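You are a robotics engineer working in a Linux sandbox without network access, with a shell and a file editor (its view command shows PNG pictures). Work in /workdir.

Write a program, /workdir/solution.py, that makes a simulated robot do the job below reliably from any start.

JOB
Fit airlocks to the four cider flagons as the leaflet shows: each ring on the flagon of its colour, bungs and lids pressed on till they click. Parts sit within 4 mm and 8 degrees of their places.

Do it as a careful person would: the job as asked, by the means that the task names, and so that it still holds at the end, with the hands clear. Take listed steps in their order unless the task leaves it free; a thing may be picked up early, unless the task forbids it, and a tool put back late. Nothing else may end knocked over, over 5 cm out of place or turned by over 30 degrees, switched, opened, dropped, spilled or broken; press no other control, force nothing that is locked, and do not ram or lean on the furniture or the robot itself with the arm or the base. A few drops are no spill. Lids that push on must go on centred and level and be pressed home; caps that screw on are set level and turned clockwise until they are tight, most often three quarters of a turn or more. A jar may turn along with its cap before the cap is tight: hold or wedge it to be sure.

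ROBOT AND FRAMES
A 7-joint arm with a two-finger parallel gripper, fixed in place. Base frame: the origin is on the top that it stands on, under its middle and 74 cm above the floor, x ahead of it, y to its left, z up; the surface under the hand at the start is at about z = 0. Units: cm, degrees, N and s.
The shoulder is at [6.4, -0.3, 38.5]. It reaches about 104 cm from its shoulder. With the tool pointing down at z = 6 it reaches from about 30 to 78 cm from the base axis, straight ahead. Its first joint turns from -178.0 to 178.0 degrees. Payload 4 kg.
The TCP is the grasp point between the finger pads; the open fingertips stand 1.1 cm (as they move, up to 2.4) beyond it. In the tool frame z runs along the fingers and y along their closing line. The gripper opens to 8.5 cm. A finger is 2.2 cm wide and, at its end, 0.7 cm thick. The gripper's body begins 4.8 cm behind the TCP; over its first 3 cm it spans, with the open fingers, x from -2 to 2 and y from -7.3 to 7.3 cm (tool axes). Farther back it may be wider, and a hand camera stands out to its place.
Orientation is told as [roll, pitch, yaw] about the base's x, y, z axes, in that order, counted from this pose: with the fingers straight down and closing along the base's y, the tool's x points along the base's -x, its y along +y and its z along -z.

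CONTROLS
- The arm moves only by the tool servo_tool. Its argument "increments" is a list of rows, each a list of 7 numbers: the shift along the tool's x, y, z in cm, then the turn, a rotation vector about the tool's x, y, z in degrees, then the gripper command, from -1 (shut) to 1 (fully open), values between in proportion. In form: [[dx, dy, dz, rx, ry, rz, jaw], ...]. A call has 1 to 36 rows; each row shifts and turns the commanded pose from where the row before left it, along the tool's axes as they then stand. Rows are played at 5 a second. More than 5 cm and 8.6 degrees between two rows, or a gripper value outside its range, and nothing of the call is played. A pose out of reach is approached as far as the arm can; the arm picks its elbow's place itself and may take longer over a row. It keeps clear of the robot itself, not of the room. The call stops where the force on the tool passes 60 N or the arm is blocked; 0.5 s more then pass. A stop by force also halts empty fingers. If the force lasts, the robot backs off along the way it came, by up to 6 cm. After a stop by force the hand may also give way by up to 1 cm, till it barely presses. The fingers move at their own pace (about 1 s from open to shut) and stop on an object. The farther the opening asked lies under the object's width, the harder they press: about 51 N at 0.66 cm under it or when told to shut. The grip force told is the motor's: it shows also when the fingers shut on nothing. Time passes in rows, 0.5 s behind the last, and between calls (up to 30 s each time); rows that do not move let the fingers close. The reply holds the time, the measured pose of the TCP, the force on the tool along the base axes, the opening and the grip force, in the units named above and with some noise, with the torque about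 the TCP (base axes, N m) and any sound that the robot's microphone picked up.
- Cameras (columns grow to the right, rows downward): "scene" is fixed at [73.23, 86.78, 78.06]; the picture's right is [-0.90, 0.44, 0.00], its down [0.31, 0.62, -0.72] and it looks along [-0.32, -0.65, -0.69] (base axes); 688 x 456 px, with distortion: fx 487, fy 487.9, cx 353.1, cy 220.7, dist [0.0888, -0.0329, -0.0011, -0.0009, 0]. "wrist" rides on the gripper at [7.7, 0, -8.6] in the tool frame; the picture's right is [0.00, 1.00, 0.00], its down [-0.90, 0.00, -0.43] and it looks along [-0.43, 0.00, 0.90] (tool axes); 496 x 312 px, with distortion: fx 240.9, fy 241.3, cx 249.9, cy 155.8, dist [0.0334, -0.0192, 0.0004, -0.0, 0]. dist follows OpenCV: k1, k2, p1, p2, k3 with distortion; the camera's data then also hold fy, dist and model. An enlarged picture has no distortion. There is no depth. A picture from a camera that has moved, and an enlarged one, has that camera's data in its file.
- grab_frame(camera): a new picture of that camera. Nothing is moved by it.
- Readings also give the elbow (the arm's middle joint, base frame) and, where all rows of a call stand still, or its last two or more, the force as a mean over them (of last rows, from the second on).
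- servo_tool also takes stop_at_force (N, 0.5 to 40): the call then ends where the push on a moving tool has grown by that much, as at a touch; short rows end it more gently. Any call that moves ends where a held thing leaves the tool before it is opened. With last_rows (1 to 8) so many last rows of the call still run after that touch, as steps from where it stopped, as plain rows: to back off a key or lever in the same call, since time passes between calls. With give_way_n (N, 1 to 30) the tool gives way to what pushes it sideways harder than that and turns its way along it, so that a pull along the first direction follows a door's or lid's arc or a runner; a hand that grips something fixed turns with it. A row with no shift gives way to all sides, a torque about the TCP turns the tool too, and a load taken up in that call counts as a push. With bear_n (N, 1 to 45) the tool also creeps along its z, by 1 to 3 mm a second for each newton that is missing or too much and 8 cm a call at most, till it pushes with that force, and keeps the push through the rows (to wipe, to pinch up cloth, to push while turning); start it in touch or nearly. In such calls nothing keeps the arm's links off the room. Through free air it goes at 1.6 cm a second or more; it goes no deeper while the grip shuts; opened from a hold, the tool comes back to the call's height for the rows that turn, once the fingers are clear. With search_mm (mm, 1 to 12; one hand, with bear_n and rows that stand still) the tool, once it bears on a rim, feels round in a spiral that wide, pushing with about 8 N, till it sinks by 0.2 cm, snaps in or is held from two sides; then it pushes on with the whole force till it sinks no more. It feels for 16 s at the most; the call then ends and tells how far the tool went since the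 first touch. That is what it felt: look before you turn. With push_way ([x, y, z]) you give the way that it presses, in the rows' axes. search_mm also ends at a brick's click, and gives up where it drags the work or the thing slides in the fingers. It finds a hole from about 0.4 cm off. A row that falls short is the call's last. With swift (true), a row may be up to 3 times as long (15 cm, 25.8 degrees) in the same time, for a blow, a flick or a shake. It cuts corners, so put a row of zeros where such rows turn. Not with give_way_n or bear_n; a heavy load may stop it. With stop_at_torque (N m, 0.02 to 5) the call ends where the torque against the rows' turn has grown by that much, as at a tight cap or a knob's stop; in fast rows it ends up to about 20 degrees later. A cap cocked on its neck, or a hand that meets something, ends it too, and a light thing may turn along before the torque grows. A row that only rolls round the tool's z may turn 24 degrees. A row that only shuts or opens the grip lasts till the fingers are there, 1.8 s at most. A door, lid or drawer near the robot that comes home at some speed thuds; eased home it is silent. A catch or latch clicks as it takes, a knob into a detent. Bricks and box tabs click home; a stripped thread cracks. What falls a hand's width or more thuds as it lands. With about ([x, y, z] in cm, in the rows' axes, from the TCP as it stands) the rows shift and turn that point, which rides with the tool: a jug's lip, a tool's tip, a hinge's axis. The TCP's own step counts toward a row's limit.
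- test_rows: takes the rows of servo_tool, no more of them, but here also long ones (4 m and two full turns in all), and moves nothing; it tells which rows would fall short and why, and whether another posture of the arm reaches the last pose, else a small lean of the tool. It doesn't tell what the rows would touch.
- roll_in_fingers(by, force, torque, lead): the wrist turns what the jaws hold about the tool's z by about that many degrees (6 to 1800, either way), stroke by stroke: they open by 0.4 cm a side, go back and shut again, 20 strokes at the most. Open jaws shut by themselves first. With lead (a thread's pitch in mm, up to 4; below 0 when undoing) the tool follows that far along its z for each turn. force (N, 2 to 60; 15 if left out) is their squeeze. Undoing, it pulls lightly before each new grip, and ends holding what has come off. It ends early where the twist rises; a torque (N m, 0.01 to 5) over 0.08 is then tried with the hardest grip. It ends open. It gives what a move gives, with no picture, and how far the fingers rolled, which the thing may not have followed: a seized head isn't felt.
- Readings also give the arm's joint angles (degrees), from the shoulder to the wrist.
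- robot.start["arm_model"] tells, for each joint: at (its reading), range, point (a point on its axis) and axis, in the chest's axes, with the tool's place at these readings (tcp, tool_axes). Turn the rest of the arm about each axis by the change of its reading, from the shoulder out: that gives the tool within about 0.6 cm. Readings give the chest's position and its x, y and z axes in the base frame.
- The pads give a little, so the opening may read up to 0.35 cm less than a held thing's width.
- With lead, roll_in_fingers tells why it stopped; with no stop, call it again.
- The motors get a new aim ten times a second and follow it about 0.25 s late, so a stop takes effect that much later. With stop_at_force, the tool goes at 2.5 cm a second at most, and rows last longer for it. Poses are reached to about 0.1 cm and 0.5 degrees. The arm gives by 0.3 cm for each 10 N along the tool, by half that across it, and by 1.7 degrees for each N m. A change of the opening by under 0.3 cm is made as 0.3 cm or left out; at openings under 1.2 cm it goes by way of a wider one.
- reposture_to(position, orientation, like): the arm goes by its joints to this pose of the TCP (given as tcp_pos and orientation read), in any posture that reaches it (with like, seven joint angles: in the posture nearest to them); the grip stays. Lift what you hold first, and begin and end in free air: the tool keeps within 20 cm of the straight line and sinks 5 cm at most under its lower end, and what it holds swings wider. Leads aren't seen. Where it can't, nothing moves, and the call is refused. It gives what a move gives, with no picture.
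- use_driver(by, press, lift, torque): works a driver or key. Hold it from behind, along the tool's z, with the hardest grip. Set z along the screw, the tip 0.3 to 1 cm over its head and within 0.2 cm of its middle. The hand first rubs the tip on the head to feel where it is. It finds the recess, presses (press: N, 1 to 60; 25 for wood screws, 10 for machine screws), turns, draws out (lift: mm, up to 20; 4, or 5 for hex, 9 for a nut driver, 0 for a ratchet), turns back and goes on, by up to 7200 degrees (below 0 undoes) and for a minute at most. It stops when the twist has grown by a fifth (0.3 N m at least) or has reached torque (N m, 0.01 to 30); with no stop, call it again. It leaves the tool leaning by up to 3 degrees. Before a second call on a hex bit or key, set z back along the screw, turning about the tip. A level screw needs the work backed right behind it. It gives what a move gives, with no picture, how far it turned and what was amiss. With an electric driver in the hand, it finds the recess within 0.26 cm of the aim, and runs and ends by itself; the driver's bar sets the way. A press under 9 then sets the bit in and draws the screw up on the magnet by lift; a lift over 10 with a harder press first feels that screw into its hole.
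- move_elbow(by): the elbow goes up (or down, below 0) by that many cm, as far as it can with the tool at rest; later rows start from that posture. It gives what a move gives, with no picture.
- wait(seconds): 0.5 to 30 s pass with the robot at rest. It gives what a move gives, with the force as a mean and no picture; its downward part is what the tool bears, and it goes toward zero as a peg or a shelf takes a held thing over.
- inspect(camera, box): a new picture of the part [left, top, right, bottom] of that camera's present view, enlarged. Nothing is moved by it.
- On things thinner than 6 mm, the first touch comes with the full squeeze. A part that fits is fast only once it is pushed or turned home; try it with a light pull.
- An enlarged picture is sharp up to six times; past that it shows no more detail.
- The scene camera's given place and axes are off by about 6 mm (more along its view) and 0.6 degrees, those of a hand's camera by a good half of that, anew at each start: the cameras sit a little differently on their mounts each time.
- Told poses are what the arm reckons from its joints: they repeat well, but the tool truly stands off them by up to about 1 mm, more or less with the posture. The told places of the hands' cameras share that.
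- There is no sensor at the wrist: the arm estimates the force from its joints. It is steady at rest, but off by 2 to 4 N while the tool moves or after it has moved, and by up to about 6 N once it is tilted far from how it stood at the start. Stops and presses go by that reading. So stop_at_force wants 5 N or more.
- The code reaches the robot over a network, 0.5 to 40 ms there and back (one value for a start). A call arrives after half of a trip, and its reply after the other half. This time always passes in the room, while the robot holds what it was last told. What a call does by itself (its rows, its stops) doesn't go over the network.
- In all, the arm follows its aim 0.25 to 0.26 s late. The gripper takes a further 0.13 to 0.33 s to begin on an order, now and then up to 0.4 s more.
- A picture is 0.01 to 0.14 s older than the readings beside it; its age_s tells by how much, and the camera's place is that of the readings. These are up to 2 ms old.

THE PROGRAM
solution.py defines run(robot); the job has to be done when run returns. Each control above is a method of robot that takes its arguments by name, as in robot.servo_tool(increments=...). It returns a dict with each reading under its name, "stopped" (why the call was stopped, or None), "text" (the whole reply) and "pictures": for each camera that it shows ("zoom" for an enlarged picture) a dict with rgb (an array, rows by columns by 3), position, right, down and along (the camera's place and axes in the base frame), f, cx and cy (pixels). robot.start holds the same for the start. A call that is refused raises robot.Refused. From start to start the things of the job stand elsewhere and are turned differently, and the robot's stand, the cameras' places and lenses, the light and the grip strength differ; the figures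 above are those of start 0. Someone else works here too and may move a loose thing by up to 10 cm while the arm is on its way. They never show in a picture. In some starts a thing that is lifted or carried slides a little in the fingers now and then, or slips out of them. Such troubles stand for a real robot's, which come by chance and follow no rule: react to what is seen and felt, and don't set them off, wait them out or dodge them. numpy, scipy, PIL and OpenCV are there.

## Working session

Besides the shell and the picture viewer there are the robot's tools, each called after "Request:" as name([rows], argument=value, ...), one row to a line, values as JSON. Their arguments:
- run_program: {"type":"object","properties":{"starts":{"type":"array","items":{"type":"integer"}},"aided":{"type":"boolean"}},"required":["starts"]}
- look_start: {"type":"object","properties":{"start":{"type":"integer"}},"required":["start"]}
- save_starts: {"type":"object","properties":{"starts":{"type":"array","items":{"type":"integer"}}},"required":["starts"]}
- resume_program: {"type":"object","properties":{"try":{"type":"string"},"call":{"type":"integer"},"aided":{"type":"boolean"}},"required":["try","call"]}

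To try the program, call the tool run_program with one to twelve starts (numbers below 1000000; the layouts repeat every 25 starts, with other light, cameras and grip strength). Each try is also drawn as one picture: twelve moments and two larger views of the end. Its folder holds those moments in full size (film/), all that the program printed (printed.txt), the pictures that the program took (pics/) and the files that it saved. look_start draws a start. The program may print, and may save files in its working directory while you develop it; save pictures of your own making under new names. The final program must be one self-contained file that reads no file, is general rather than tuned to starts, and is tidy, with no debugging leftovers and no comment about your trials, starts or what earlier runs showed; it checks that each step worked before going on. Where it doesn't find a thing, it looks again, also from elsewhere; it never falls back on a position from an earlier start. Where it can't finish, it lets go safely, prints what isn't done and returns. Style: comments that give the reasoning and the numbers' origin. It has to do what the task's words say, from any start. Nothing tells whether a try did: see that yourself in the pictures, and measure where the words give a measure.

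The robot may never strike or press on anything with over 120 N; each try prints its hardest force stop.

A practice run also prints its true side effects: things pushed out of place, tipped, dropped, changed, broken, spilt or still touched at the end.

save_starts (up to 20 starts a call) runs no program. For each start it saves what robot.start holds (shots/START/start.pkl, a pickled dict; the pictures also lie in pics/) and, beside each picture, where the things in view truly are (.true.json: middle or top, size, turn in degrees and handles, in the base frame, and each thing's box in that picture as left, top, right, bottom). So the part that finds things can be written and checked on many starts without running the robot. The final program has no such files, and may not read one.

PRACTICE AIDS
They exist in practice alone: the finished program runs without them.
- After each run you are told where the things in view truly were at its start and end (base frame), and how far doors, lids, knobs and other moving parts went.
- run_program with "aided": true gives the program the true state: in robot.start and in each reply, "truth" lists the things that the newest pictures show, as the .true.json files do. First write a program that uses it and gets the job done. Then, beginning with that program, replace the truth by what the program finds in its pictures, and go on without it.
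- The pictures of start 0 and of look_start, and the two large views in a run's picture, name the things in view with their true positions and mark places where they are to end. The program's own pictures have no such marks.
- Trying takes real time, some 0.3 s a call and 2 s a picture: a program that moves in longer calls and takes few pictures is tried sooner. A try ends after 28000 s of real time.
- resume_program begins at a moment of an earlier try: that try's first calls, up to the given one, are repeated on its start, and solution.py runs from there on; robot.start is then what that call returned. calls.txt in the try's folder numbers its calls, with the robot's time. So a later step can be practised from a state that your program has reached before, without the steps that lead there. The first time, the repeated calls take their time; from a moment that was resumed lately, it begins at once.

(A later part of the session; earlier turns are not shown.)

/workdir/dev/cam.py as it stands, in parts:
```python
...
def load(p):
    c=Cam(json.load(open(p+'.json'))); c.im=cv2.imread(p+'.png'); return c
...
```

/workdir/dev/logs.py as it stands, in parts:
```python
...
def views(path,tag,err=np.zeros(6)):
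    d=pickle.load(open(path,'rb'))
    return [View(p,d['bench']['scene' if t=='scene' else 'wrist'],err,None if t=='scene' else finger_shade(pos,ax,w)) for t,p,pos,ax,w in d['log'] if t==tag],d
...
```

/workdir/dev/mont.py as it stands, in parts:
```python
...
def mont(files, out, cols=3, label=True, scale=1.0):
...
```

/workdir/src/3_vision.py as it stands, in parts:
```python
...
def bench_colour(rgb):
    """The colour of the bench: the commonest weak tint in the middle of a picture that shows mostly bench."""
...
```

```bash
cd /workdir && cat src/3_vision.py src/4_bench.py && cat dev/build.sh dev/logs.py dev/gather.py dev/mont.py; nproc
```

```text
# ---------------------------------------------------------------------------------------------------------
# Pictures: colours and edges
# ---------------------------------------------------------------------------------------------------------

def ramp(value, zero, one):
    return np.clip((value - zero) / (one - zero), 0, 1)


def sample(image, pixels):
    """The image at these (fractional) pixels; 0 outside it."""
    flat = np.ascontiguousarray(pixels.reshape(-1, 2), np.float32)
    padded = np.concatenate([flat, np.zeros((-len(flat) % 1024 + 1024, 2), np.float32)]).reshape(-1, 1024, 2)
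    values = cv2.remap(image, padded, None, cv2.INTER_LINEAR).reshape((-1,) + image.shape[2:])
    return values[:len(flat)].reshape(pixels.shape[:-1] + image.shape[2:])


def bench_colour(rgb):
    """The colour of the bench: the commonest weak tint in the middle of a picture that shows mostly bench."""
    height, width = rgb.shape[:2]
    pixels = rgb[height // 8:, width // 6:-width // 6].reshape(-1, 3) + 4.0
    pixels = pixels[(pixels.min(1) > 50) & (pixels.max(1) < 250)]
    tint = np.log(pixels[:, [0, 2]] / pixels[:, [1]])
    counts, reds, blues = np.histogram2d(*tint.T, bins=70, range=[[-0.3, 0.4], [-0.5, 0.2]])
    i, j = np.unravel_index(ndimage.gaussian_filter(counts, 1.5).argmax(), counts.shape)
    return np.median(pixels[np.hypot(tint[:, 0] - reds[i] - 0.005, tint[:, 1] - blues[j] - 0.005) < 0.04], 0)


# Hue, its tolerance, and the least saturation, in pictures balanced so that the bench is grey.
HUES = {"red": (2, 5, 0.4), "orange": (14, 4.5, 0.42), "glaze": (19, 7, 0.28), "wood": (33, 6, 0.25),
        "yellow": (49, 8, 0.42), "green": (133, 25, 0.22), "blue": (223, 12, 0.33)}
RING_COLOURS = ("red", "blue", "yellow", "green")


class View:
    """A picture with its camera. error is the camera's true shift (cm) and turn (degrees) in its own axes."""

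    def __init__(self, picture, bench, error=np.zeros(6), hand=None):
        self.picture, self.bench = picture, bench
        self.hand = hand  # the fingers as obstacles to the sight, if the camera rides on the hand
        self.rgb = np.asarray(picture["rgb"], np.float32)
        self.size = np.array(self.rgb.shape[1::-1])
        self.focal = np.array([picture["f"], picture.get("fy", picture["f"])], float)
        self.middle = np.array([picture["cx"], picture["cy"]], float)
        self.dist = np.array(picture.get("dist", np.zeros(5)), float)
        self.told_axes = Rotation.from_matrix([picture[k] for k in ("right", "down", "along")]).as_matrix()
        self.correct(error)
        self.cache = {}

    def correct(self, error):
        self.eye = np.array(self.picture["position"], float) + error[:3] @ self.told_axes
        self.axes = Rotation.from_rotvec(error[3:6], degrees=True).as_matrix() @ self.told_axes
        return self

    def project(self, points):
        v = (points - self.eye) @ self.axes.T
        xy = np.clip(v[..., :2] / np.maximum(v[..., 2:], 1e-3), -1.9, 1.9)
        k1, k2, p1, p2 = self.dist[:4]
        r2 = (xy ** 2).sum(-1, keepdims=True)
        xy = xy * (1 + k1 * r2 + k2 * r2 ** 2 + 2 * (xy @ [p2, p1])[..., None]) + r2 * [p2, p1]
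        return xy * self.focal + self.middle

    def rays(self, pixels):
        matrix = np.array([[self.focal[0], 0, self.middle[0]], [0, self.focal[1], self.middle[1]], [0, 0, 1]])
        xy = cv2.undistortPoints(np.array(pixels, float).reshape(-1, 1, 2), matrix, self.dist).reshape(-1, 2)
        return unit(np.c_[xy, np.ones(len(xy))] @ self.axes)

    def on_level(self, pixels, z):
        rays = self.rays(pixels)
        return self.eye + rays * (z - self.eye[2]) / np.minimum(rays[:, 2:], -1e-3)

    def scale(self, point):
        """Pixels to the cm at a point."""
        return self.focal[0] / max((point - self.eye) @ self.axes[2], 1.0)

    def frames(self, pixels, border=3):
        return ((pixels > border) & (pixels < self.size - 1 - border)).all(-1)

    def colour(self, name):
        """For each pixel, from 0 to 1, how well it shows the named colour."""
        if "hsv" not in self.cache:
            balanced = ((cv2.GaussianBlur(self.rgb, (0, 0), 0.7) + 4) / self.bench).astype(np.float32)
            self.cache["balanced"], self.cache["hsv"] = balanced, cv2.cvtColor(balanced, cv2.COLOR_RGB2HSV)
        if name not in self.cache:
            hue, saturation, _ = cv2.split(self.cache["hsv"])
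            middle, tolerance, least = HUES[name]
            off = np.abs((hue - middle + 180) % 360 - 180)
            self.cache[name] = ramp(off, 1.7 * tolerance, tolerance) * ramp(saturation, least - 0.08, least + 0.08)
        return self.cache[name]

    def slopes(self, blur):
        """The three channels' gradients (rows, columns, 6), on a root scale that evens out light and shade."""
        if blur not in self.cache:
            image = cv2.GaussianBlur(np.sqrt(self.rgb + 8), (0, 0), blur)
            self.cache[blur] = [cv2.Sobel(image, -1, *order, scale=blur / 8) for order in ((1, 0), (0, 1))]
        return self.cache[blur]

    def edge(self, pixels, normals, blur):
        """How strong an edge runs square to the normals at these pixels, from 0 to 1."""
        gx, gy = (sample(image, pixels) for image in self.slopes(blur))
        nx, ny = normals[..., :1], normals[..., 1:]
        strength = np.linalg.norm(gx * nx + gy * ny, axis=-1) - np.linalg.norm(gy * nx - gx * ny, axis=-1)
        strength = np.maximum(strength, 0)
        return strength / (strength + 0.25)  # 0.25: a step of about 15 grey levels, well over the grain


@dataclass
class Outline:
    """Points on a shape's visible edges with the edges' directions, in a frame whose z is the shape's axis."""
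    view: View
    points: np.ndarray
    tangents: np.ndarray

    def pixels(self, origin, frame):
        """The points' pixels and the edges' normals there; origin may hold many places."""
        places = self.points @ frame.T
        middle = origin.reshape(-1, 3).mean(0)
        way = unit(self.view.project(middle + places + 0.02 * self.tangents @ frame.T)
                   - self.view.project(middle + places))
        return self.view.project(origin[..., None, :] + places), way[:, ::-1] * [1, -1]

    def score(self, origin, frame, blur):
        pixels, normals = self.pixels(origin, frame)
        return self.view.edge(pixels, normals, blur).mean(-1) if len(self.points) else np.zeros(origin.shape[:-1])

    def snap(self, origin, frame, reach):
        """The best edge within reach (pixels) of each point: its pixel, its normal and its weight."""
        pixels, normals = self.pixels(origin, frame)
        steps = np.arange(-reach, reach + 0.01, 0.25)
        strength = self.view.edge(pixels[:, None] + steps[:, None] * normals[:, None], normals[:, None], 1.0)
        peaks = np.zeros_like(strength)
        inner = strength[:, 1:-1]
        peaks[:, 1:-1] = inner * (inner >= strength[:, :-2]) * (inner >= strength[:, 2:])
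        best = (peaks * (1 - 0.5 * (steps / reach) ** 2)).argmax(1)
        weight = ramp(peaks[np.arange(len(best)), best], 0.1, 0.4)
        return pixels + steps[best][:, None] * normals, normals, weight


def frame_of(axis):
    return np.column_stack([*across(axis), axis])


def outline(shape, view, origin, frame, others=None):
    """The edges of a shape that a view shows: its rims, and the two flanks of each of its walls."""
    eye = (view.eye - origin) @ frame
    points, tangents = [], []
    for radius, z in shape.rims:
        a = np.linspace(0, 2 * np.pi, int(24 + 24 * radius), endpoint=False)
        points.append(np.c_[radius * np.cos(a), radius * np.sin(a), np.full(len(a), z)])
        tangents.append(np.c_[-np.sin(a), np.cos(a), 0 * a])
    for radius, low, high in shape.walls:
        if np.hypot(*eye[:2]) > 1.5 * radius:
            z = np.arange(low + 0.15, high - 0.1, 0.2)
            for a in np.arctan2(eye[1], eye[0]) + np.array([-1, 1]) * np.arccos(radius / np.hypot(*eye[:2])):
                points.append(np.c_[np.full((len(z), 2), radius) * [np.cos(a), np.sin(a)], z])
                tangents.append(np.tile(UP, (len(z), 1)))
    points, tangents = np.vstack(points), np.vstack(tangents)
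    seen = view.frames(view.project(origin + points @ frame.T))
    rays = points[:, None] + unit(eye - points)[:, None] * np.arange(0.1, 7, 0.07)[:, None]
    r, z = np.hypot(rays[..., 0], rays[..., 1]), rays[..., 2]
    for inner, outer, low, high in shape.opaque:
        seen &= ~((r > inner + 0.02) & (r < outer - 0.02) & (z > low + 0.02) & (z < high - 0.02)).any(1)
    if view.hand is not None:
        seen &= ~view.hand(view.eye, origin + points @ frame.T)
    if others is not None:
        seen &= ~others.hide(view.eye, origin + points @ frame.T)
    return Outline(view, points[seen], tangents[seen])


def fit_edges(outlines, place, start, spread, reaches=(4, 2.5, 1.5)):
    """Fits numbers to the pictures' edges, and tells the share of each outline that was found.

    place(numbers) gives (origin, frame) for each outline, and may correct the views on its way. spread tells how
    far each number is expected to lie from its start.
    """
    start, spread = np.array(start, float), np.array(spread, float)
    numbers = start
    for reach in reaches:
        snaps = [o.snap(*pose, reach) for o, pose in zip(outlines, place(numbers))]

        def misses(x):
            return [((o.view.project(origin + o.points @ frame.T) - pixels) * normals).sum(1)
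                    for o, (origin, frame), (pixels, normals, _) in zip(outlines, place(x), snaps)]

        def residuals(x):
            # Cauchy's loss: a point that snapped to some other edge hardly pulls.
            miss = np.concatenate(misses(x))
            pull = np.sign(miss) * np.sqrt(np.log1p((2.5 * miss / reach) ** 2)) * np.concatenate([s[2] for s in snaps])
            return np.r_[pull, (x - start) / spread]

        numbers = least_squares(residuals, numbers, x_scale=spread, max_nfev=12).x
    return numbers, [float((s[2] * (np.abs(m) < 1.0)).sum() / max(len(m), 20)) for m, s in zip(misses(numbers), snaps)]


def finger_shade(pos, axes, opening):
    """A test for what the fingers hide from the hand's camera."""
    tip, y = fingertip(opening), opening / 2

    def hidden(eye, points):
        eye, points = (eye - pos) @ axes, (points - pos) @ axes
        rays = points[..., None, :] + (eye - points)[..., None, :] * np.linspace(0, 1, 2)[:, None]
        shaded = np.zeros(points.shape[:-1], bool)
        boxes = [((-1.2, y - 0.05, tip - 4), (1.2, y + 1.4, tip + 0.1)), ((-2.1, y + 0.2, -9), (2.1, y + 3.6, tip - 3.2)),
                 ((-2.1, 0, -9), (2.1, y + 1, tip - 4.6 - opening / 5))]
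        for (low, high), side in product(boxes, (1, -1)):
            a, b = rays[..., 0, :] * [1, side, 1], rays[..., 1, :] * [1, side, 1]
            t = (np.array([low, high]).reshape((2,) + (1,) * (a.ndim - 1) + (3,)) - a) / (b - a + 1e-9)
            shaded |= np.maximum(t.min(0).max(-1), 0) < np.minimum(t.max(0).min(-1), 1)
        return shaded

    return hidden


class Eyes:
    """Takes pictures, and knows how the hand's camera truly sits."""

    def __init__(self, robot, arm):
        self.robot, self.arm = robot, arm
        self.error = np.zeros(6)
        self.first = robot.start["pictures"]["wrist"]
        self.bench = {name: bench_colour(picture["rgb"]) for name, picture in robot.start["pictures"].items()}
        told = View(self.first, None)
        self.mount = (told.eye - arm.pos) @ arm.axes  # the camera's place and axes in the tool frame
        self.mount_axes = told.axes @ arm.axes

    def wrap(self, picture):
        return View(picture, self.bench["wrist"], self.error, finger_shade(self.arm.pos, self.arm.axes, self.arm.width))

    def scene(self):
        return View(self.robot.grab_frame(camera="scene")["pictures"]["scene"], self.bench["scene"])

    def wide(self):
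        return self.wrap(self.robot.grab_frame(camera="wrist")["pictures"]["wrist"])

    def close(self, points, margin):
        """An enlarged picture of these points, with a margin (cm) round them."""
        points = np.reshape(points, (-1, 3))
        now = dict(zip(("right", "down", "along"), self.mount_axes @ self.arm.axes.T),
                   position=self.arm.pos + self.arm.axes @ self.mount)
        view = View({**self.first, **now}, None, self.error)
        pixels, extra = view.project(points), margin * view.scale(points.mean(0))
        half = np.maximum((np.ptp(pixels, axis=0) / 2 + extra), view.size / 12)  # no gain past six times
        half = np.minimum(view.size / 2, view.size * (half / view.size).max())
        middle = np.clip((pixels.min(0) + pixels.max(0)) / 2, half, view.size - half)
        box = [int(round(v)) for v in (*(middle - half), *(middle + half))]
        return self.wrap(self.robot.inspect(camera="wrist", box=box)["pictures"]["zoom"])

    def go_and_face(self, target, distance, bench, lean=0, bearing=None):
        """Takes the camera to a pose that shows the target, clear of the fingers, from that distance.

        The sight should lean by about `lean` from straight down and, if given, the hand should have about that
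        yaw; where the reach or the room doesn't allow it, the nearest pose that they do allow is taken.
        """
        obstacles, solid = bench.obstacles(), bench.fixtures()
        yaw, tilt, far = grid(np.arange(0, 360, 15.0), np.arange(-65, 46, 10.0), distance * np.array([1, 1.2, 1.45]))
        axes = tool_axes(yaw, tilt)
        sight = turn("y", -15) @ UP  # 15 degrees off the tool's axis: in the upper, free part of the picture
        pos = target - (axes @ (self.mount + far[:, None] * sight)[..., None])[..., 0]
        q = posture(pos, axes)
        cost = (np.abs(np.abs(tilt + 15) - lean) + 60 * (far / distance - 1) + 0.1 * np.abs(tilt)
                + 0.3 * np.maximum(15 - np.abs(q[:, 5]), 0))
        if bearing is None:
            cost += 0.04 * np.abs(q - posture(self.arm.pos, self.arm.axes)).sum(1)
        else:
            cost += 0.3 * np.abs((yaw - bearing + 180) % 360 - 180)
        usable = np.flatnonzero(reachable(q) & (pos[:, 2] > 9))
        usable = usable[obstacles.clearance(pos[usable], axes[usable], self.arm.opening, self.arm.load) > 2.5]
        for i in sorted(usable, key=lambda i: cost[i])[:60]:
            blocked = solid.hide(pos[i] + axes[i] @ self.mount, target[None] + 1.5 * UP)[0]
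            if not blocked and self.arm.route(pos[i], axes[i], obstacles):
                self.arm.travel(pos[i], axes[i], obstacles)
                return True
        return False


def best_shift(shape, view, origin, frame, reach, others=None, ways=None):
    """Where, within reach of origin, the shape's edges fit a view best, and their score there.

    The search runs over the level plane unless two other ways are given, first coarsely and then finely.
    """
    ways = np.eye(3)[:2] if ways is None else ways
    pixel = 1 / view.scale(origin)
    for blur in (3.0, 1.2) if reach > 20 * pixel else (1.2,):
        steps = np.arange(-reach, reach + 1e-6, max(0.8 * blur * pixel, reach / 30))
        places = origin + np.column_stack(grid(steps, steps)) @ ways
        scores = outline(shape, view, origin, frame, others).score(places, frame, blur)
        origin, reach = places[scores.argmax()], 7 * pixel
    return origin, float(scores.max())


# ---------------------------------------------------------------------------------------------------------
# The bench: the fixed things
# ---------------------------------------------------------------------------------------------------------

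def facing_arc(view, colour, places, radius, z):
    """The mean of a colour over the side of a level circle that faces the camera, for many middles (x, y)."""
    towards = view.eye[:2] - places
    a = np.arctan2(towards[..., 1], towards[..., 0])[..., None] + np.radians([-60, -30, 0, 30, 60])
    points = np.stack([places[..., :1] + radius * np.cos(a), places[..., 1:] + radius * np.sin(a), z + 0 * a], -1)
    return sample(view.colour(colour), view.project(points)).mean(-1)


def find_row(views):
    """The row of flagons, roughly: its middle, its bearing, and how plainly it was seen (0 to 1).

    A flagon is a coloured band under a glazed shoulder and neck; the row is four of these, each with another
    colour, at the tray's pitch.
    """
    step = 0.6
    places = np.stack(np.meshgrid(np.arange(-20, 100, step), np.arange(-80, 80, step), indexing="ij"), -1)
    maps = 0
    for view in views:
        glaze = np.mean([facing_arc(view, "glaze", places, r, z) for r, z in ((4.2, 8.6), (3, 10), (1.9, 11.5))], 0)
        bands = np.stack([facing_arc(view, c, places, FLAGON_RADIUS, BAND_Z) for c in RING_COLOURS], -1)
        maps = maps + glaze[..., None] * (0.15 + bands) / len(views)
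    maps = cv2.dilate(maps.astype(np.float32), np.ones((2, 2)))
    best = (0.0, np.zeros(2), 0.0)
    for bearing in np.arange(0, 180, 1.5):
        shifts = np.round((np.arange(4)[:, None] - 1.5) * FLAGON_PITCH / step * turn("z", bearing)[:2, 0]).astype(int)
        slots = [np.roll(maps, -shift, (0, 1)) for shift in shifts]
        i = np.unravel_index(sum(np.sqrt(slot.max(-1)) for slot in slots).argmax(), maps.shape[:2])
        score = max(np.mean([np.sqrt(slot[i][c]) for slot, c in zip(slots, order)]) for order in permutations(range(4)))
        best = max(best, (float(score), places[i] - step / 2, bearing), key=lambda b: b[0])
    return best[1], best[2], best[0]


def row_places(middle, bearing):
    return np.r_[middle[:2], 0] + (np.arange(4)[:, None] - 1.5) * FLAGON_PITCH * turn("z", bearing)[:, 0]


def find_necks(view, middle, bearing):
    """The four flagons' places from a picture from above, given the row to within 4 cm and 6 degrees."""
    steps = np.arange(-4, 4.01, 0.1)
    shifts = np.column_stack(grid(steps, steps, [0]))
    best = (0.0, None)
    for turned in np.arange(-6, 6.1, 0.75):
        places = row_places(middle, bearing + turned)
        scores = np.mean([outline(NECK, view, p, np.eye(3)).score(p + shifts, np.eye(3), 1.0) for p in places], 0)
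        best = max(best, (float(scores.max()), places + shifts[scores.argmax()]), key=lambda b: b[0])
    return best[1], best[0]


def calibrate(views, places):
    """The camera's error and the flagons' places, from pictures of the necks from several sides."""
    level = np.eye(3)
    seen = []
    for view, i in product(views, range(4)):
        if view.frames(view.project(places[i] + NECK_TOP * UP), 1.5 * view.scale(places[i] + NECK_TOP * UP)):
            found, score = best_shift(NECK, view, places[i], level, 1.8)
            if score > 0.2:
                seen.append((view, i, found, view.project(found + NECK_TOP * UP)))

    def place(x):
        for view in views:
            view.correct(x[:6])
        return [(np.r_[x[7 + 2 * i:9 + 2 * i], x[6]], level) for _, i, _, _ in seen]

    # The mount is told to about 0.35 cm and 0.35 degrees; the necks' height is known.
    start, spread = np.r_[np.zeros(7), places[:, :2].ravel()], np.r_[np.full(6, 0.35), SZ, np.full(8, 2.0)]
    outlines = [outline(NECK, view, found, level) for view, _, found, _ in seen]

    def misses(x):
        off = [view.project(origin + NECK_TOP * UP) - pixel for (view, _, _, pixel), (origin, _) in zip(seen, place(x))]
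        return np.r_[np.ravel(off), (x - start) / spread]

    rough = least_squares(misses, start, loss="soft_l1").x
    x, shares = fit_edges(outlines, place, rough, spread / 3, reaches=(2.5, 1.5, 1.5))
    return x[:6], np.c_[x[7:].reshape(4, 2), np.zeros(4)], shares, x[6]
SZ=1.0

#!/bin/bash
cd /workdir; cat src/[0-9]*.py "$@" > solution.py; python3 -m py_compile solution.py; cat src/[0-9]*.py > dev/sol.py
import sys,pickle,time,json; sys.path.insert(0,'/workdir/dev')
import sol
from sol import *
from mont import mont
np.set_printoptions(precision=3,suppress=True,linewidth=170)
def views(path,tag,err=np.zeros(6)):
    d=pickle.load(open(path,'rb'))
    return [View(p,d['bench']['scene' if t=='scene' else 'wrist'],err,None if t=='scene' else finger_shade(pos,ax,w)) for t,p,pos,ax,w in d['log'] if t==tag],d
def show(v,items,k=1.5):
    im=cv2.resize(v.rgb.astype(np.uint8)[:,:,::-1].copy(),None,fx=k,fy=k,interpolation=cv2.INTER_CUBIC)
    for sh,o,f in items:
        ol=outline(sh,v,o,f)
        for u in (ol.pixels(o,f)[0]+.5)*k-.5: cv2.circle(im,tuple(np.round(u*16).astype(int)),6,(0,255,0),-1,cv2.LINE_AA,4)
    return im
import pickle
def run(robot):
    arm=Arm(robot); eyes=Eyes(robot,arm); log=[]
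    def keep(tag,v): log.append((tag,v.picture,arm.pos,arm.axes,arm.width))
    arm.straighten(STAND)
    v=eyes.scene(); keep('scene',v)
    o,b,sc=find_row([v])
    if facing_arc(v,'green',(o+14.25*turn('z',b)[:2,0])[None],4.3,7)>facing_arc(v,'green',(o-14.25*turn('z',b)[:2,0])[None],4.3,7): b+=180
    T=turn('z',b); O=np.r_[o,0]; print(o,b,sc)
    obs=STAND+Obstacles([],[(O+[0,0,6.5],T,np.array([21,7,6.5])),(O+T@[0,-25-7.5,13],T@turn('x',-60),np.array([23,16,1.5])),(O+[0,0,4],T,np.array([50,36,4]))])
    fx=Obstacles(obs.cylinders,obs.boxes[:-1]); ob=obs
    class obs:
        obstacles=lambda:ob
        fixtures=lambda:fx
    necks=np.array([O+T@[(i-1.5)*9.5,0,12.6] for i in range(4)])
    az=np.degrees(np.arctan2(o[1],o[0]-6))
    print(eyes.go_and_face(necks.mean(0),34,obs,0,None)); keep('first',eyes.wide())
    for pair,d,lean,bear in ((0,22,0,70),(1,22,0,130),(0,26,40,180),(1,26,40,240),(0,22,0,290),(1,22,10,300),(0,30,35,90),(1,36,25,180)):
        P=necks[2*pair:2*pair+2]
        ok=eyes.go_and_face(P.mean(0),d,obs,lean,az+bear); ok or print('no')
        keep('cal',eyes.close(P,4.5))
    for u,w in ((-36,17),(-12,17),(12,17),(36,17),(36,-15),(12,-15),(-12,-15),(-36,-15)):
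        ok=eyes.go_and_face(O+T@[u,w,0],38,obs,0,None); ok or print('no')
        keep('survey',eyes.wide())
    pickle.dump(dict(log=log,bench=eyes.bench,row=(o,b)),open('log.pkl','wb'))
import sys, cv2, numpy as np
def mont(files, out, cols=3, label=True, scale=1.0):
    ims=[cv2.imread(f) if isinstance(f,str) else f for f in files]
    if scale!=1: ims=[cv2.resize(i,None,fx=scale,fy=scale,interpolation=cv2.INTER_AREA if scale<1 else cv2.INTER_CUBIC) for i in ims]
    h=max(i.shape[0] for i in ims); w=max(i.shape[1] for i in ims)
    rows=(len(ims)+cols-1)//cols
    g=np.zeros((rows*h,cols*w,3),np.uint8)
    for k,i in enumerate(ims):
        y,x=divmod(k,cols); g[y*h:y*h+i.shape[0],x*w:x*w+i.shape[1]]=i
        if label and isinstance(files[k],str): cv2.putText(g,files[k].split('/')[-1][:-4],(x*w+3,y*h+12),0,0.4,(0,255,255),1)
    cv2.imwrite(out,g)
if __name__=='__main__':
    mont(sys.argv[4:],sys.argv[1],int(sys.argv[2]),scale=float(sys.argv[3]))
2
```

View /workdir/start0/pics/000_scene.png

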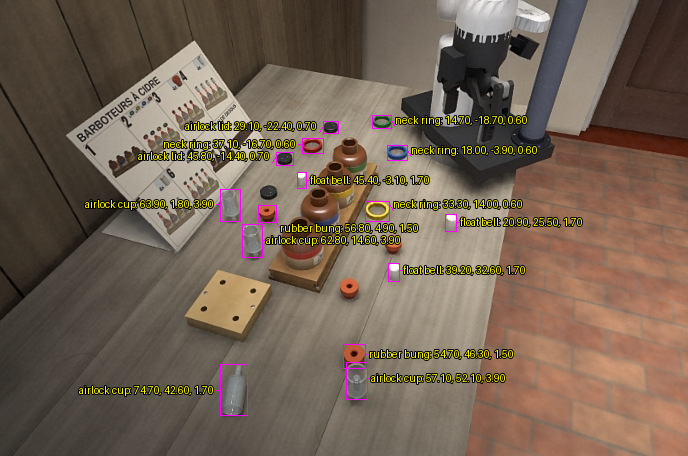

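```bash
cd /workdir && ls start0/pics runs runs/007_start0 runs/007_start0/* | head -80; python3 -c "
import json
d=json.load(open('shots/0/pics/000_scene.true.json'))
print(json.dumps(d)[:2500])"
```

```text
runs/007_start0/calls.txt
runs/007_start0/film.png
runs/007_start0/log.pkl
runs/007_start0/printed.txt
runs/007_start0/solution.py

runs:
002_start0
003_start0
004_start0
005_start0
005_start7
006_start0
006_start1
006_start11
006_start2
006_start4
006_start5
006_start7
006_start9
007_start0

runs/007_start0:
calls.txt
film
film.png
log.pkl
pics
printed.txt
solution.py

runs/007_start0/film:
00_0s.png
01_15s.png
02_40s.png
03_67s.png
04_94s.png
05_122s.png
06_139s.png
07_174s.png
08_205s.png
09_248s.png
10_277s.png
11_322s.png

runs/007_start0/pics:
000_scene.json
000_scene.png
000_wrist.json
000_wrist.png
004_scene.json
004_scene.png
007_wrist.json
007_wrist.png
008_wrist.json
008_wrist.png
011_zoom.json
011_zoom.png
013_zoom.json
013_zoom.png
016_zoom.json
016_zoom.png
018_zoom.json
018_zoom.png
021_zoom.json
021_zoom.png
023_zoom.json
023_zoom.png
026_zoom.json
026_zoom.png
029_zoom.json
029_zoom.png
033_zoom.json
033_zoom.png
036_zoom.json
036_zoom.png
038_zoom.json
038_zoom.png
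041_zoom.json
041_zoom.png
{"time_s": 0.0, "things": [{"name": "neck ring", "centre": [37.1, -16.7, 0.6], "size": [5.2, 5.2, 1.2], "yaw": 121.0, "tilt": 0, "foot_top_z": [0.0, 1.2], "box": [302, 138, 323, 153]}, {"name": "airlock cup", "centre": [62.8, 14.6, 3.9], "size": [3.4, 3.4, 7.8], "yaw": 31.0, "tilt": 0, "foot_top_z": [0.0, 7.8], "box": [242, 224, 262, 257]}, {"name": "float bell", "centre": [20.9, 25.5, 1.7], "size": [2.1, 2.1, 3.3], "yaw": 18.0, "tilt": 0, "foot_top_z": [0.0, 3.3], "box": [445, 214, 456, 231]}, {"name": "neck ring", "centre": [18.0, -3.9, 0.6], "size": [5.2, 5.2, 1.2], "yaw": 55.0, "tilt": 0, "foot_top_z": [0.0, 1.2], "box": [387, 145, 407, 160]}, {"name": "airlock cup", "centre": [74.7, 42.6, 1.7], "size": [3.4, 3.4, 7.8], "yaw": -24.0, "tilt": 90, "foot_top_z": [-0.4, 3.8], "box": [220, 364, 247, 415]}, {"name": "float bell", "centre": [45.4, -3.1, 1.7], "size": [2.1, 2.1, 3.3], "yaw": 49.0, "tilt": 0, "foot_top_z": [0.0, 3.3], "box": [297, 172, 306, 188]}, {"name": "neck ring", "centre": [33.3, 14.0, 0.6], "size": [5.2, 5.2, 1.2], "yaw": 152.0, "tilt": 0, "foot_top_z": [0.0, 1.2], "box": [365, 201, 389, 221]}, {"name": "airlock cup", "centre": [63.9, 1.8, 3.9], "size": [3.4, 3.4, 7.8], "yaw": -55.0, "tilt": 0, "foot_top_z": [0.0, 7.8], "box": [220, 189, 240, 221]}, {"name": "float bell", "centre": [39.2, 32.6, 1.7], "size": [2.1, 2.1, 3.3], "yaw": -23.0, "tilt": 0, "foot_top_z": [0.0, 3.3], "box": [388, 263, 399, 281]}, {"name": "neck ring", "centre": [14.7, -18.7, 0.6], "size": [5.2, 5.2, 1.2], "yaw": -36.0, "tilt": 0, "foot_top_z": [0.0, 1.2], "box": [372, 115, 391, 128]}, {"name": "airlock cup", "centre": [57.1, 52.1, 3.9], "size": [3.4, 3.4, 7.8], "yaw": -142.0, "tilt": 0, "foot_top_z": [0.0, 7.8], "box": [346, 362, 367, 399]}, {"name":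 "float bell", "centre": [28.2, -5.2, 1.7], "size": [2.1, 2.1, 3.3], "yaw": 77.0, "tilt": 0, "foot_top_z": [0.0, 3.3]}, {"name": "rubber bung", "centre": [56.8, 4.9, 1.5], "size": [3.5, 3.5, 2.9], "yaw": 83.0, "tilt": 0, "foot_top_z": [0.0, 2.9], "box": [258, 205, 276, 222]}, {"name": "airlock lid", "centre": [45.8, -14.4, 0.7], "size": [4.1, 4.1, 1.3], "yaw": 150.0, "tilt": 0, "foot_top_z": [0.0, 1.3], "box": [276, 152, 293, 165]}, {"name": "rubber bung", "centre": [54.7, 46.3, 1.5], "size": [3.5, 3.5, 2.9], "yaw": 125.0, "tilt": 0, "foot_top_z": [0.0, 2.9], "box": [343, 344, 365, 368]}, {"name": "airlock lid", "centre": [29.1, -22.4, 0.7], "size": [4.1, 4.1, 1.3], "yaw": -140.0, "tilt": 0, "foot_top_z": [0.0, 1.3], 
```

```bash
cd /workdir && ls runs/00[2-5]*/pics | head -150 | tr '\n' ' '; ls dev /tmp/*.png 2>/dev/null | tr '\n' ' '
```

```text
runs/002_start0/pics: 000_scene.json 000_scene.png 000_wrist.json 000_wrist.png 001_zoom.json 001_zoom.png 002_zoom.json 002_zoom.png 003_zoom.json 003_zoom.png 004_zoom.json 004_zoom.png 005_zoom.json 005_zoom.png 006_zoom.json 006_zoom.png 007_zoom.json 007_zoom.png 008_zoom.json 008_zoom.png  runs/003_start0/pics: 000_scene.json 000_scene.png 000_wrist.json 000_wrist.png 002_wrist.json 002_wrist.png 004_wrist.json 004_wrist.png 005_zoom.json 005_zoom.png 009_zoom.json 009_zoom.png 011_zoom.json 011_zoom.png 013_zoom.json 013_zoom.png 014_zoom.json 014_zoom.png 017_zoom.json 017_zoom.png 018_zoom.json 018_zoom.png 020_zoom.json 020_zoom.png 021_wrist.json 021_wrist.png  runs/004_start0/pics: 000_scene.json 000_scene.png 000_wrist.json 000_wrist.png 001_zoom.json 001_zoom.png 002_zoom.json 002_zoom.png 005_zoom.json 005_zoom.png 006_zoom.json 006_zoom.png 008_zoom.json 008_zoom.png 009_zoom.json 009_zoom.png 012_zoom.json 012_zoom.png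 013_zoom.json 013_zoom.png 016_zoom.json 016_zoom.png 017_zoom.json 017_zoom.png 020_zoom.json 020_zoom.png 021_zoom.json 021_zoom.png 024_zoom.json 024_zoom.png 025_zoom.json 025_zoom.png 028_zoom.json 028_zoom.png 031_zoom.json 031_zoom.png 034_zoom.json 034_zoom.png 037_zoom.json 037_zoom.png 040_zoom.json 040_zoom.png 043_zoom.json 043_zoom.png  runs/005_start0/pics: 000_scene.json 000_scene.png 000_wrist.json 000_wrist.png 004_scene.json 004_scene.png 007_wrist.json 007_wrist.png 010_zoom.json 010_zoom.png 012_zoom.json 012_zoom.png 015_zoom.json 015_zoom.png 017_zoom.json 017_zoom.png 020_zoom.json 020_zoom.png 022_zoom.json 022_zoom.png 025_zoom.json 025_zoom.png 028_zoom.json 028_zoom.png 029_wrist.json 029_wrist.png 030_wrist.json 030_wrist.png 031_wrist.json 031_wrist.png 032_wrist.json 032_wrist.png 033_wrist.json 033_wrist.png 034_wrist.json 034_wrist.png 035_wrist.json 035_wrist.png 036_wrist.json 036_wrist.png  runs/005_start7/pics: 000_scene.json 000_scene.png 000_wrist.json 000_wrist.png 004_scene.json 004_scene.png 007_wrist.json 007_wrist.png 010_zoom.json 010_zoom.png 013_zoom.json /tmp/a.png /tmp/b.png /tmp/g0.png /tmp/g1.png /tmp/g2.png  dev: base.py build.sh cal.pkl cam.py gather.py gather2.py geo.py logs.py mont.py sol.py 
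```

```bash
cd /workdir && cat > /tmp/a.py <<'E'
import sys; sys.path.insert(0,'/workdir/dev')
from logs import *
ims=[]
for t in ('ring','lid','bung','bell','cup','lying'):
    vs,d=views('runs/007_start0/log.pkl',t)
    ims+=[v.rgb.astype(np.uint8)[:,:,::-1] for v in vs[:4]]
mont(ims,'/tmp/m.png',4,scale=0.7)
E
python3 /tmp/a.py
```

```text
(no output)
```

View /tmp/m.png

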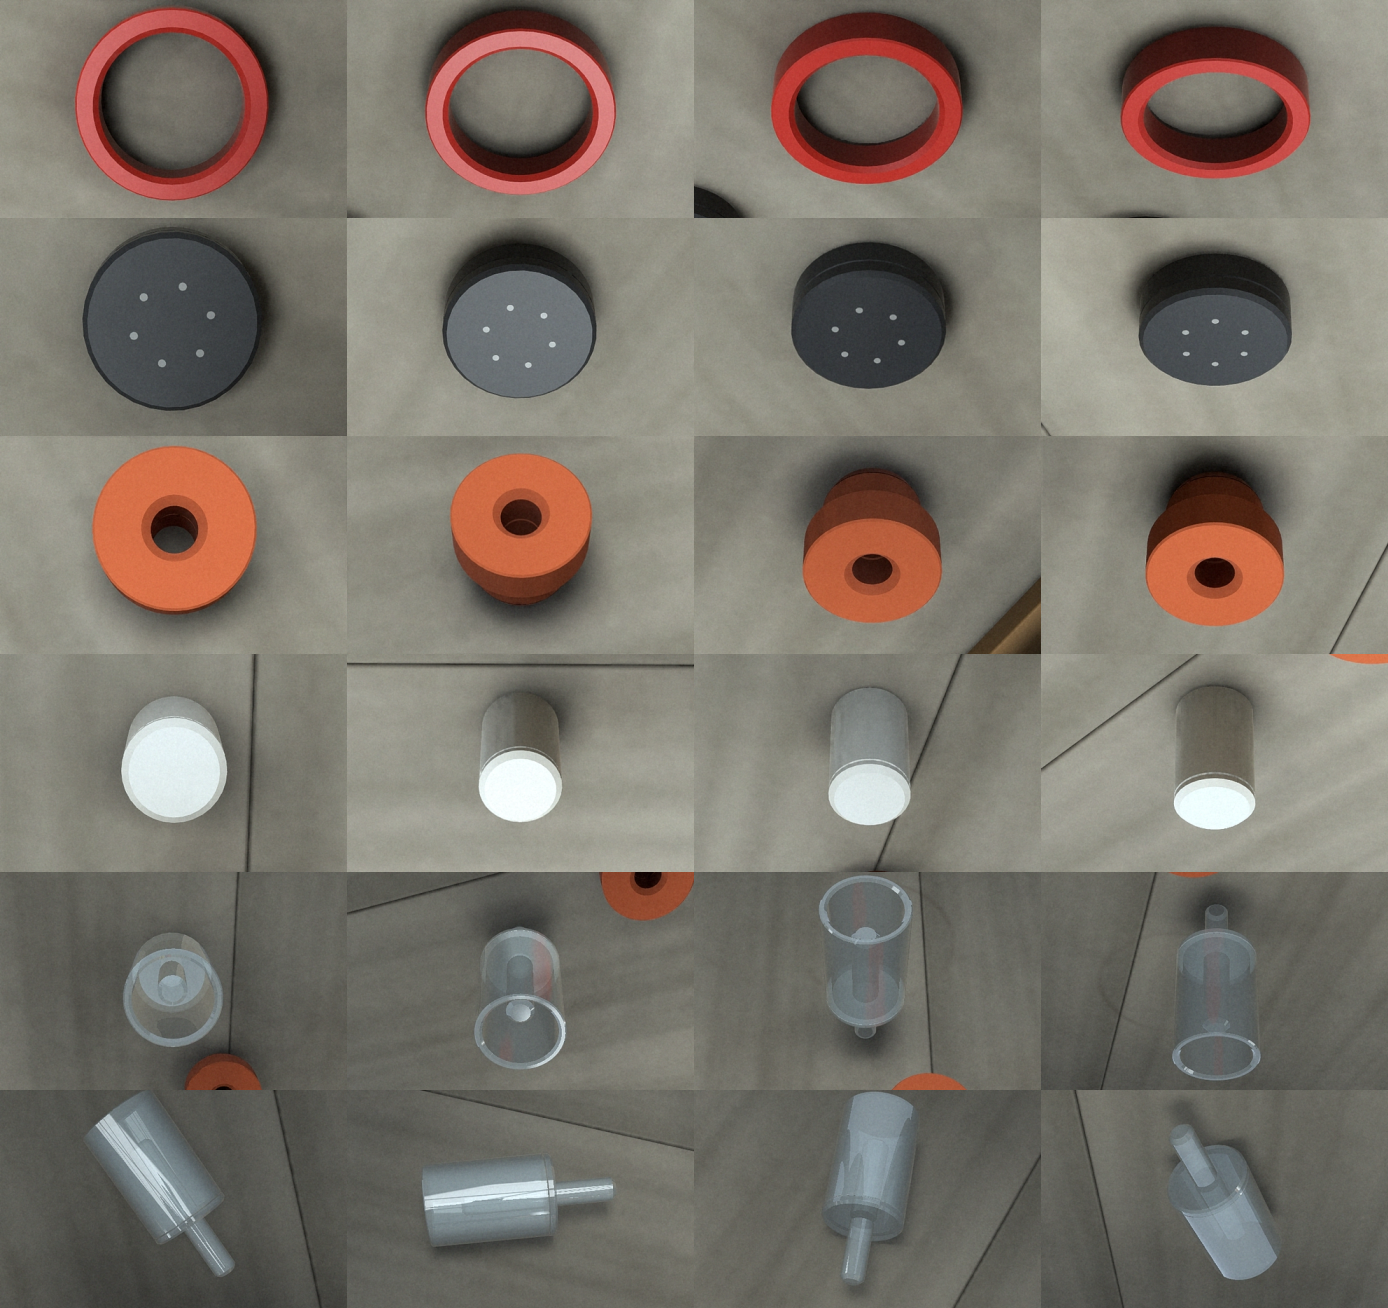

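```bash
cd /workdir && python3 dev/mont.py /tmp/m.png 3 0.9 runs/003_start0/pics/00[24]_wrist.png runs/003_start0/pics/005_zoom.png runs/002_start0/pics/00[1-3]_zoom.png
```

```text
(no output)
```

View /tmp/m.png

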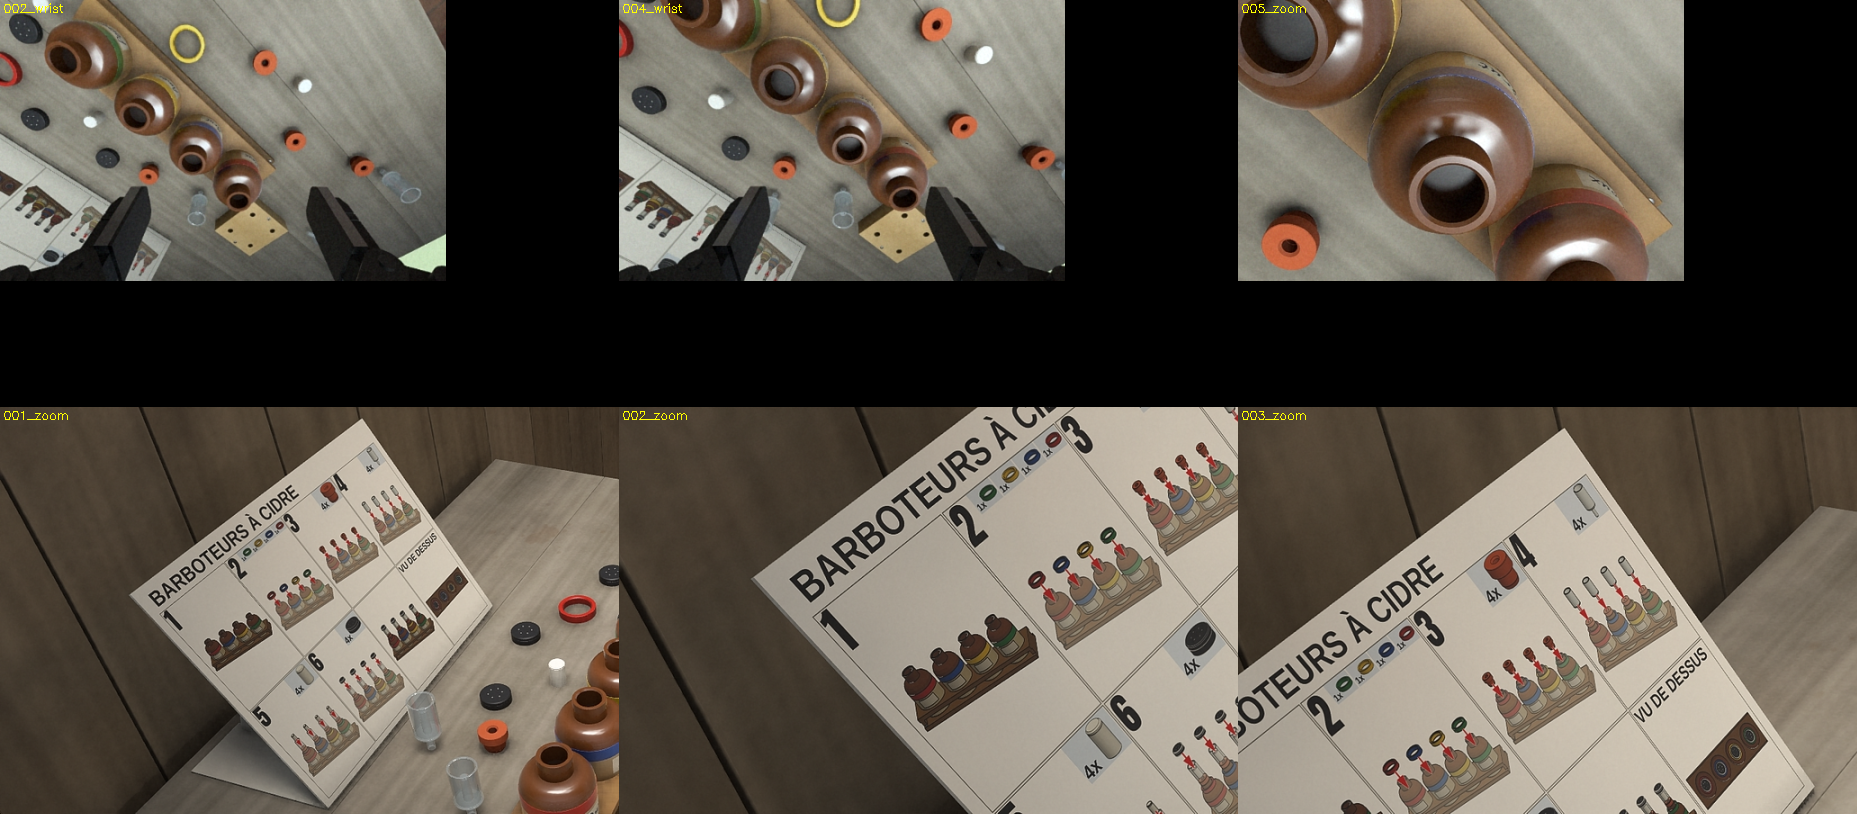

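```bash
cd /workdir && cat > src/1_shapes.py <<'E'
# ---------------------------------------------------------------------------------------------------------
# The things. All measures come from pictures of the hand's camera, taken from several sides.
# ---------------------------------------------------------------------------------------------------------

@dataclass(frozen=True, eq=False)
class Shape:
    """A round thing, with z counted along its axis from its foot."""
    name: str
    radius: float
    height: float
    rims: tuple  # sharp circular edges: (radius, z)
    walls: tuple = ()  # cylinders whose flanks show: (radius, from z, to z); the fingers take the first
    opaque: tuple = ()  # what hides edges: (inner radius, outer radius, from z, to z)
    colours: tuple = ()  # those that it comes in
    marks: tuple = ()  # circles that show its colour from any side: (radius, z)
    reach: float = 0.0  # the z down to which the fingers may go without being in the way when it is fitted


RING_COLOURS = ("red", "blue", "yellow", "green")
RING = Shape("ring", 2.72, 1.2, rims=((2.72, 1.15), (2.72, 0.04), (2.08, 1.05), (2.08, 0.16)),
             walls=((2.72, 0, 1.2),), opaque=((2.08, 2.72, 0, 1.2),),
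             colours=RING_COLOURS, marks=((2.4, 0.9),), reach=0.25)
BUNG = Shape("bung", 1.82, 2.9, rims=((1.82, 2.87), (1.82, 1.76), (0.74, 2.9), (0.52, 2.7), (1.27, 0.05)),
             walls=((1.82, 1.75, 2.9), (1.37, 0.3, 1.75)), opaque=((0.75, 1.82, 1.75, 2.9), (0.52, 1.3, 0, 2.7)),
             colours=("orange",), marks=((1.25, 2.7),), reach=1.95)
CUP = Shape("cup", 1.72, 7.8, rims=((1.72, 7.78), (1.5, 7.78), (1.72, 2.68), (0.5, 6.3), (0.45, 0.05)),
            walls=((1.72, 2.7, 7.8), (0.51, 0.1, 2.7)),
            colours=("clear",), marks=((1.1, 3.6), (1.1, 6.2)), reach=4.6)
BELL = Shape("bell", 1.08, 3.3, rims=((1.08, 3.17), (1.08, 0.02)),
             walls=((1.08, 0, 3.3),), opaque=((-1, 1.08, 0, 3.17),),
             colours=("white",), marks=((0.55, 3.3),), reach=2.3)
LID = Shape("lid", 2.08, 1.3, rims=((1.95, 1.3), (2.08, 1.18), (2.08, 0.06)),
            walls=((2.08, 0, 1.3),), opaque=((-1, 2.08, 0, 1.18), (-1, 1.95, 0, 1.3)),
            colours=("dark",), marks=((1.5, 0.9),), reach=0.25)
PARTS = (RING, BUNG, CUP, BELL, LID)  # in the leaflet's order

NECK_TOP = 12.6
NECK = Shape("neck", 1.9, NECK_TOP, rims=((1.9, NECK_TOP), (1.57, NECK_TOP), (1.4, NECK_TOP - 0.17)),
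             opaque=((1.5, 1.9, 10, NECK_TOP - 0.1),))
FLAGON_RADIUS, BAND_Z, FLAGON_PITCH = 4.3, 7.0, 9.5


E
sed -i '/^RING_COLOURS/d' src/3_vision.py; dev/build.sh
cat > dev/truth.py <<'E'
import json,glob,numpy as np
KIND={'neck ring':'ring','rubber bung':'bung','airlock cup':'cup','float bell':'bell','airlock lid':'lid'}
def truth(s):
    out={}
    for f in glob.glob(f'/workdir/shots/{s%25}/pics/*.true.json'):
        for t in json.load(open(f))['things']:
            if t['name'] in KIND: out[(KIND[t['name']],*t['centre'])]=t
    return [(k[0],np.array(k[1:]),t['tilt'],t['yaw']) for k,t in out.items()]
E
cat > /tmp/a.py <<'E'
import sys; sys.path.insert(0,'/workdir/dev')
from logs import *
from truth import truth
cal=pickle.load(open('dev/cal.pkl','rb'))
def local(rgb,bench):
    im=cv2.GaussianBlur(rgb,(0,0),0.7)+4
    w=np.ones(im.shape[:2],np.float32)
    loc=np.zeros_like(im)+bench.astype(np.float32)
    for tol in (0.1,0.06,0.045):
        r=np.log(im/loc)
        w=((np.hypot(r[...,0]-r[...,1],r[...,2]-r[...,1])<tol)&(np.abs(r[...,1])<tol*6)).astype(np.float32)
        bl=lambda a:cv2.resize(cv2.GaussianBlur(cv2.resize(a,None,fx=.125,fy=.125,interpolation=cv2.INTER_AREA),(0,0),3),im.shape[1::-1])
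        loc=(bl(im*w[...,None])+0.02*bench.astype(np.float32))/(bl(w)[...,None]+0.02)
    return im/loc
ims=[]
for s in (0,5,11,2):
    vs,d=views(f'runs/006_start{s}/log.pkl','survey',cal[s][0])
    print(s,len(truth(s)),d['bench']['wrist'],[bench_colour(v.rgb).round() for v in vs[:4]])
    v=vs[1]
    b=local(v.rgb,bench_colour(v.rgb))
    t=np.log(b[...,2]/b[...,0])
    ims+=[v.rgb.astype(np.uint8)[:,:,::-1],cv2.cvtColor(np.clip(t*600+60,0,255).astype(np.uint8),8),np.clip(b[:,:,::-1]*128,0,255).astype(np.uint8)]
mont(ims,'/tmp/m.png',3)
E
python3 /tmp/a.py
```

```text
0 16 [143. 142. 130.] [array([139., 138., 127.], dtype=float32), array([155., 154., 143.], dtype=float32), array([154., 153., 140.], dtype=float32), array([116., 115., 106.], dtype=float32)]
5 16 [190. 182. 171.] [array([134., 125., 112.], dtype=float32), array([157., 147., 132.], dtype=float32), array([150., 141., 127.], dtype=float32), array([136., 128., 115.], dtype=float32)]
11 16 [200. 171. 145.] [array([213., 182., 155.], dtype=float32), array([221., 190., 162.], dtype=float32), array([210., 180., 154.], dtype=float32), array([172., 148., 125.], dtype=float32)]
2 16 [118. 103.  88.] [array([157., 138., 117.], dtype=float32), array([164., 145., 123.], dtype=float32), array([141., 124., 105.], dtype=float32), array([108.,  95.,  81.], dtype=float32)]
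```

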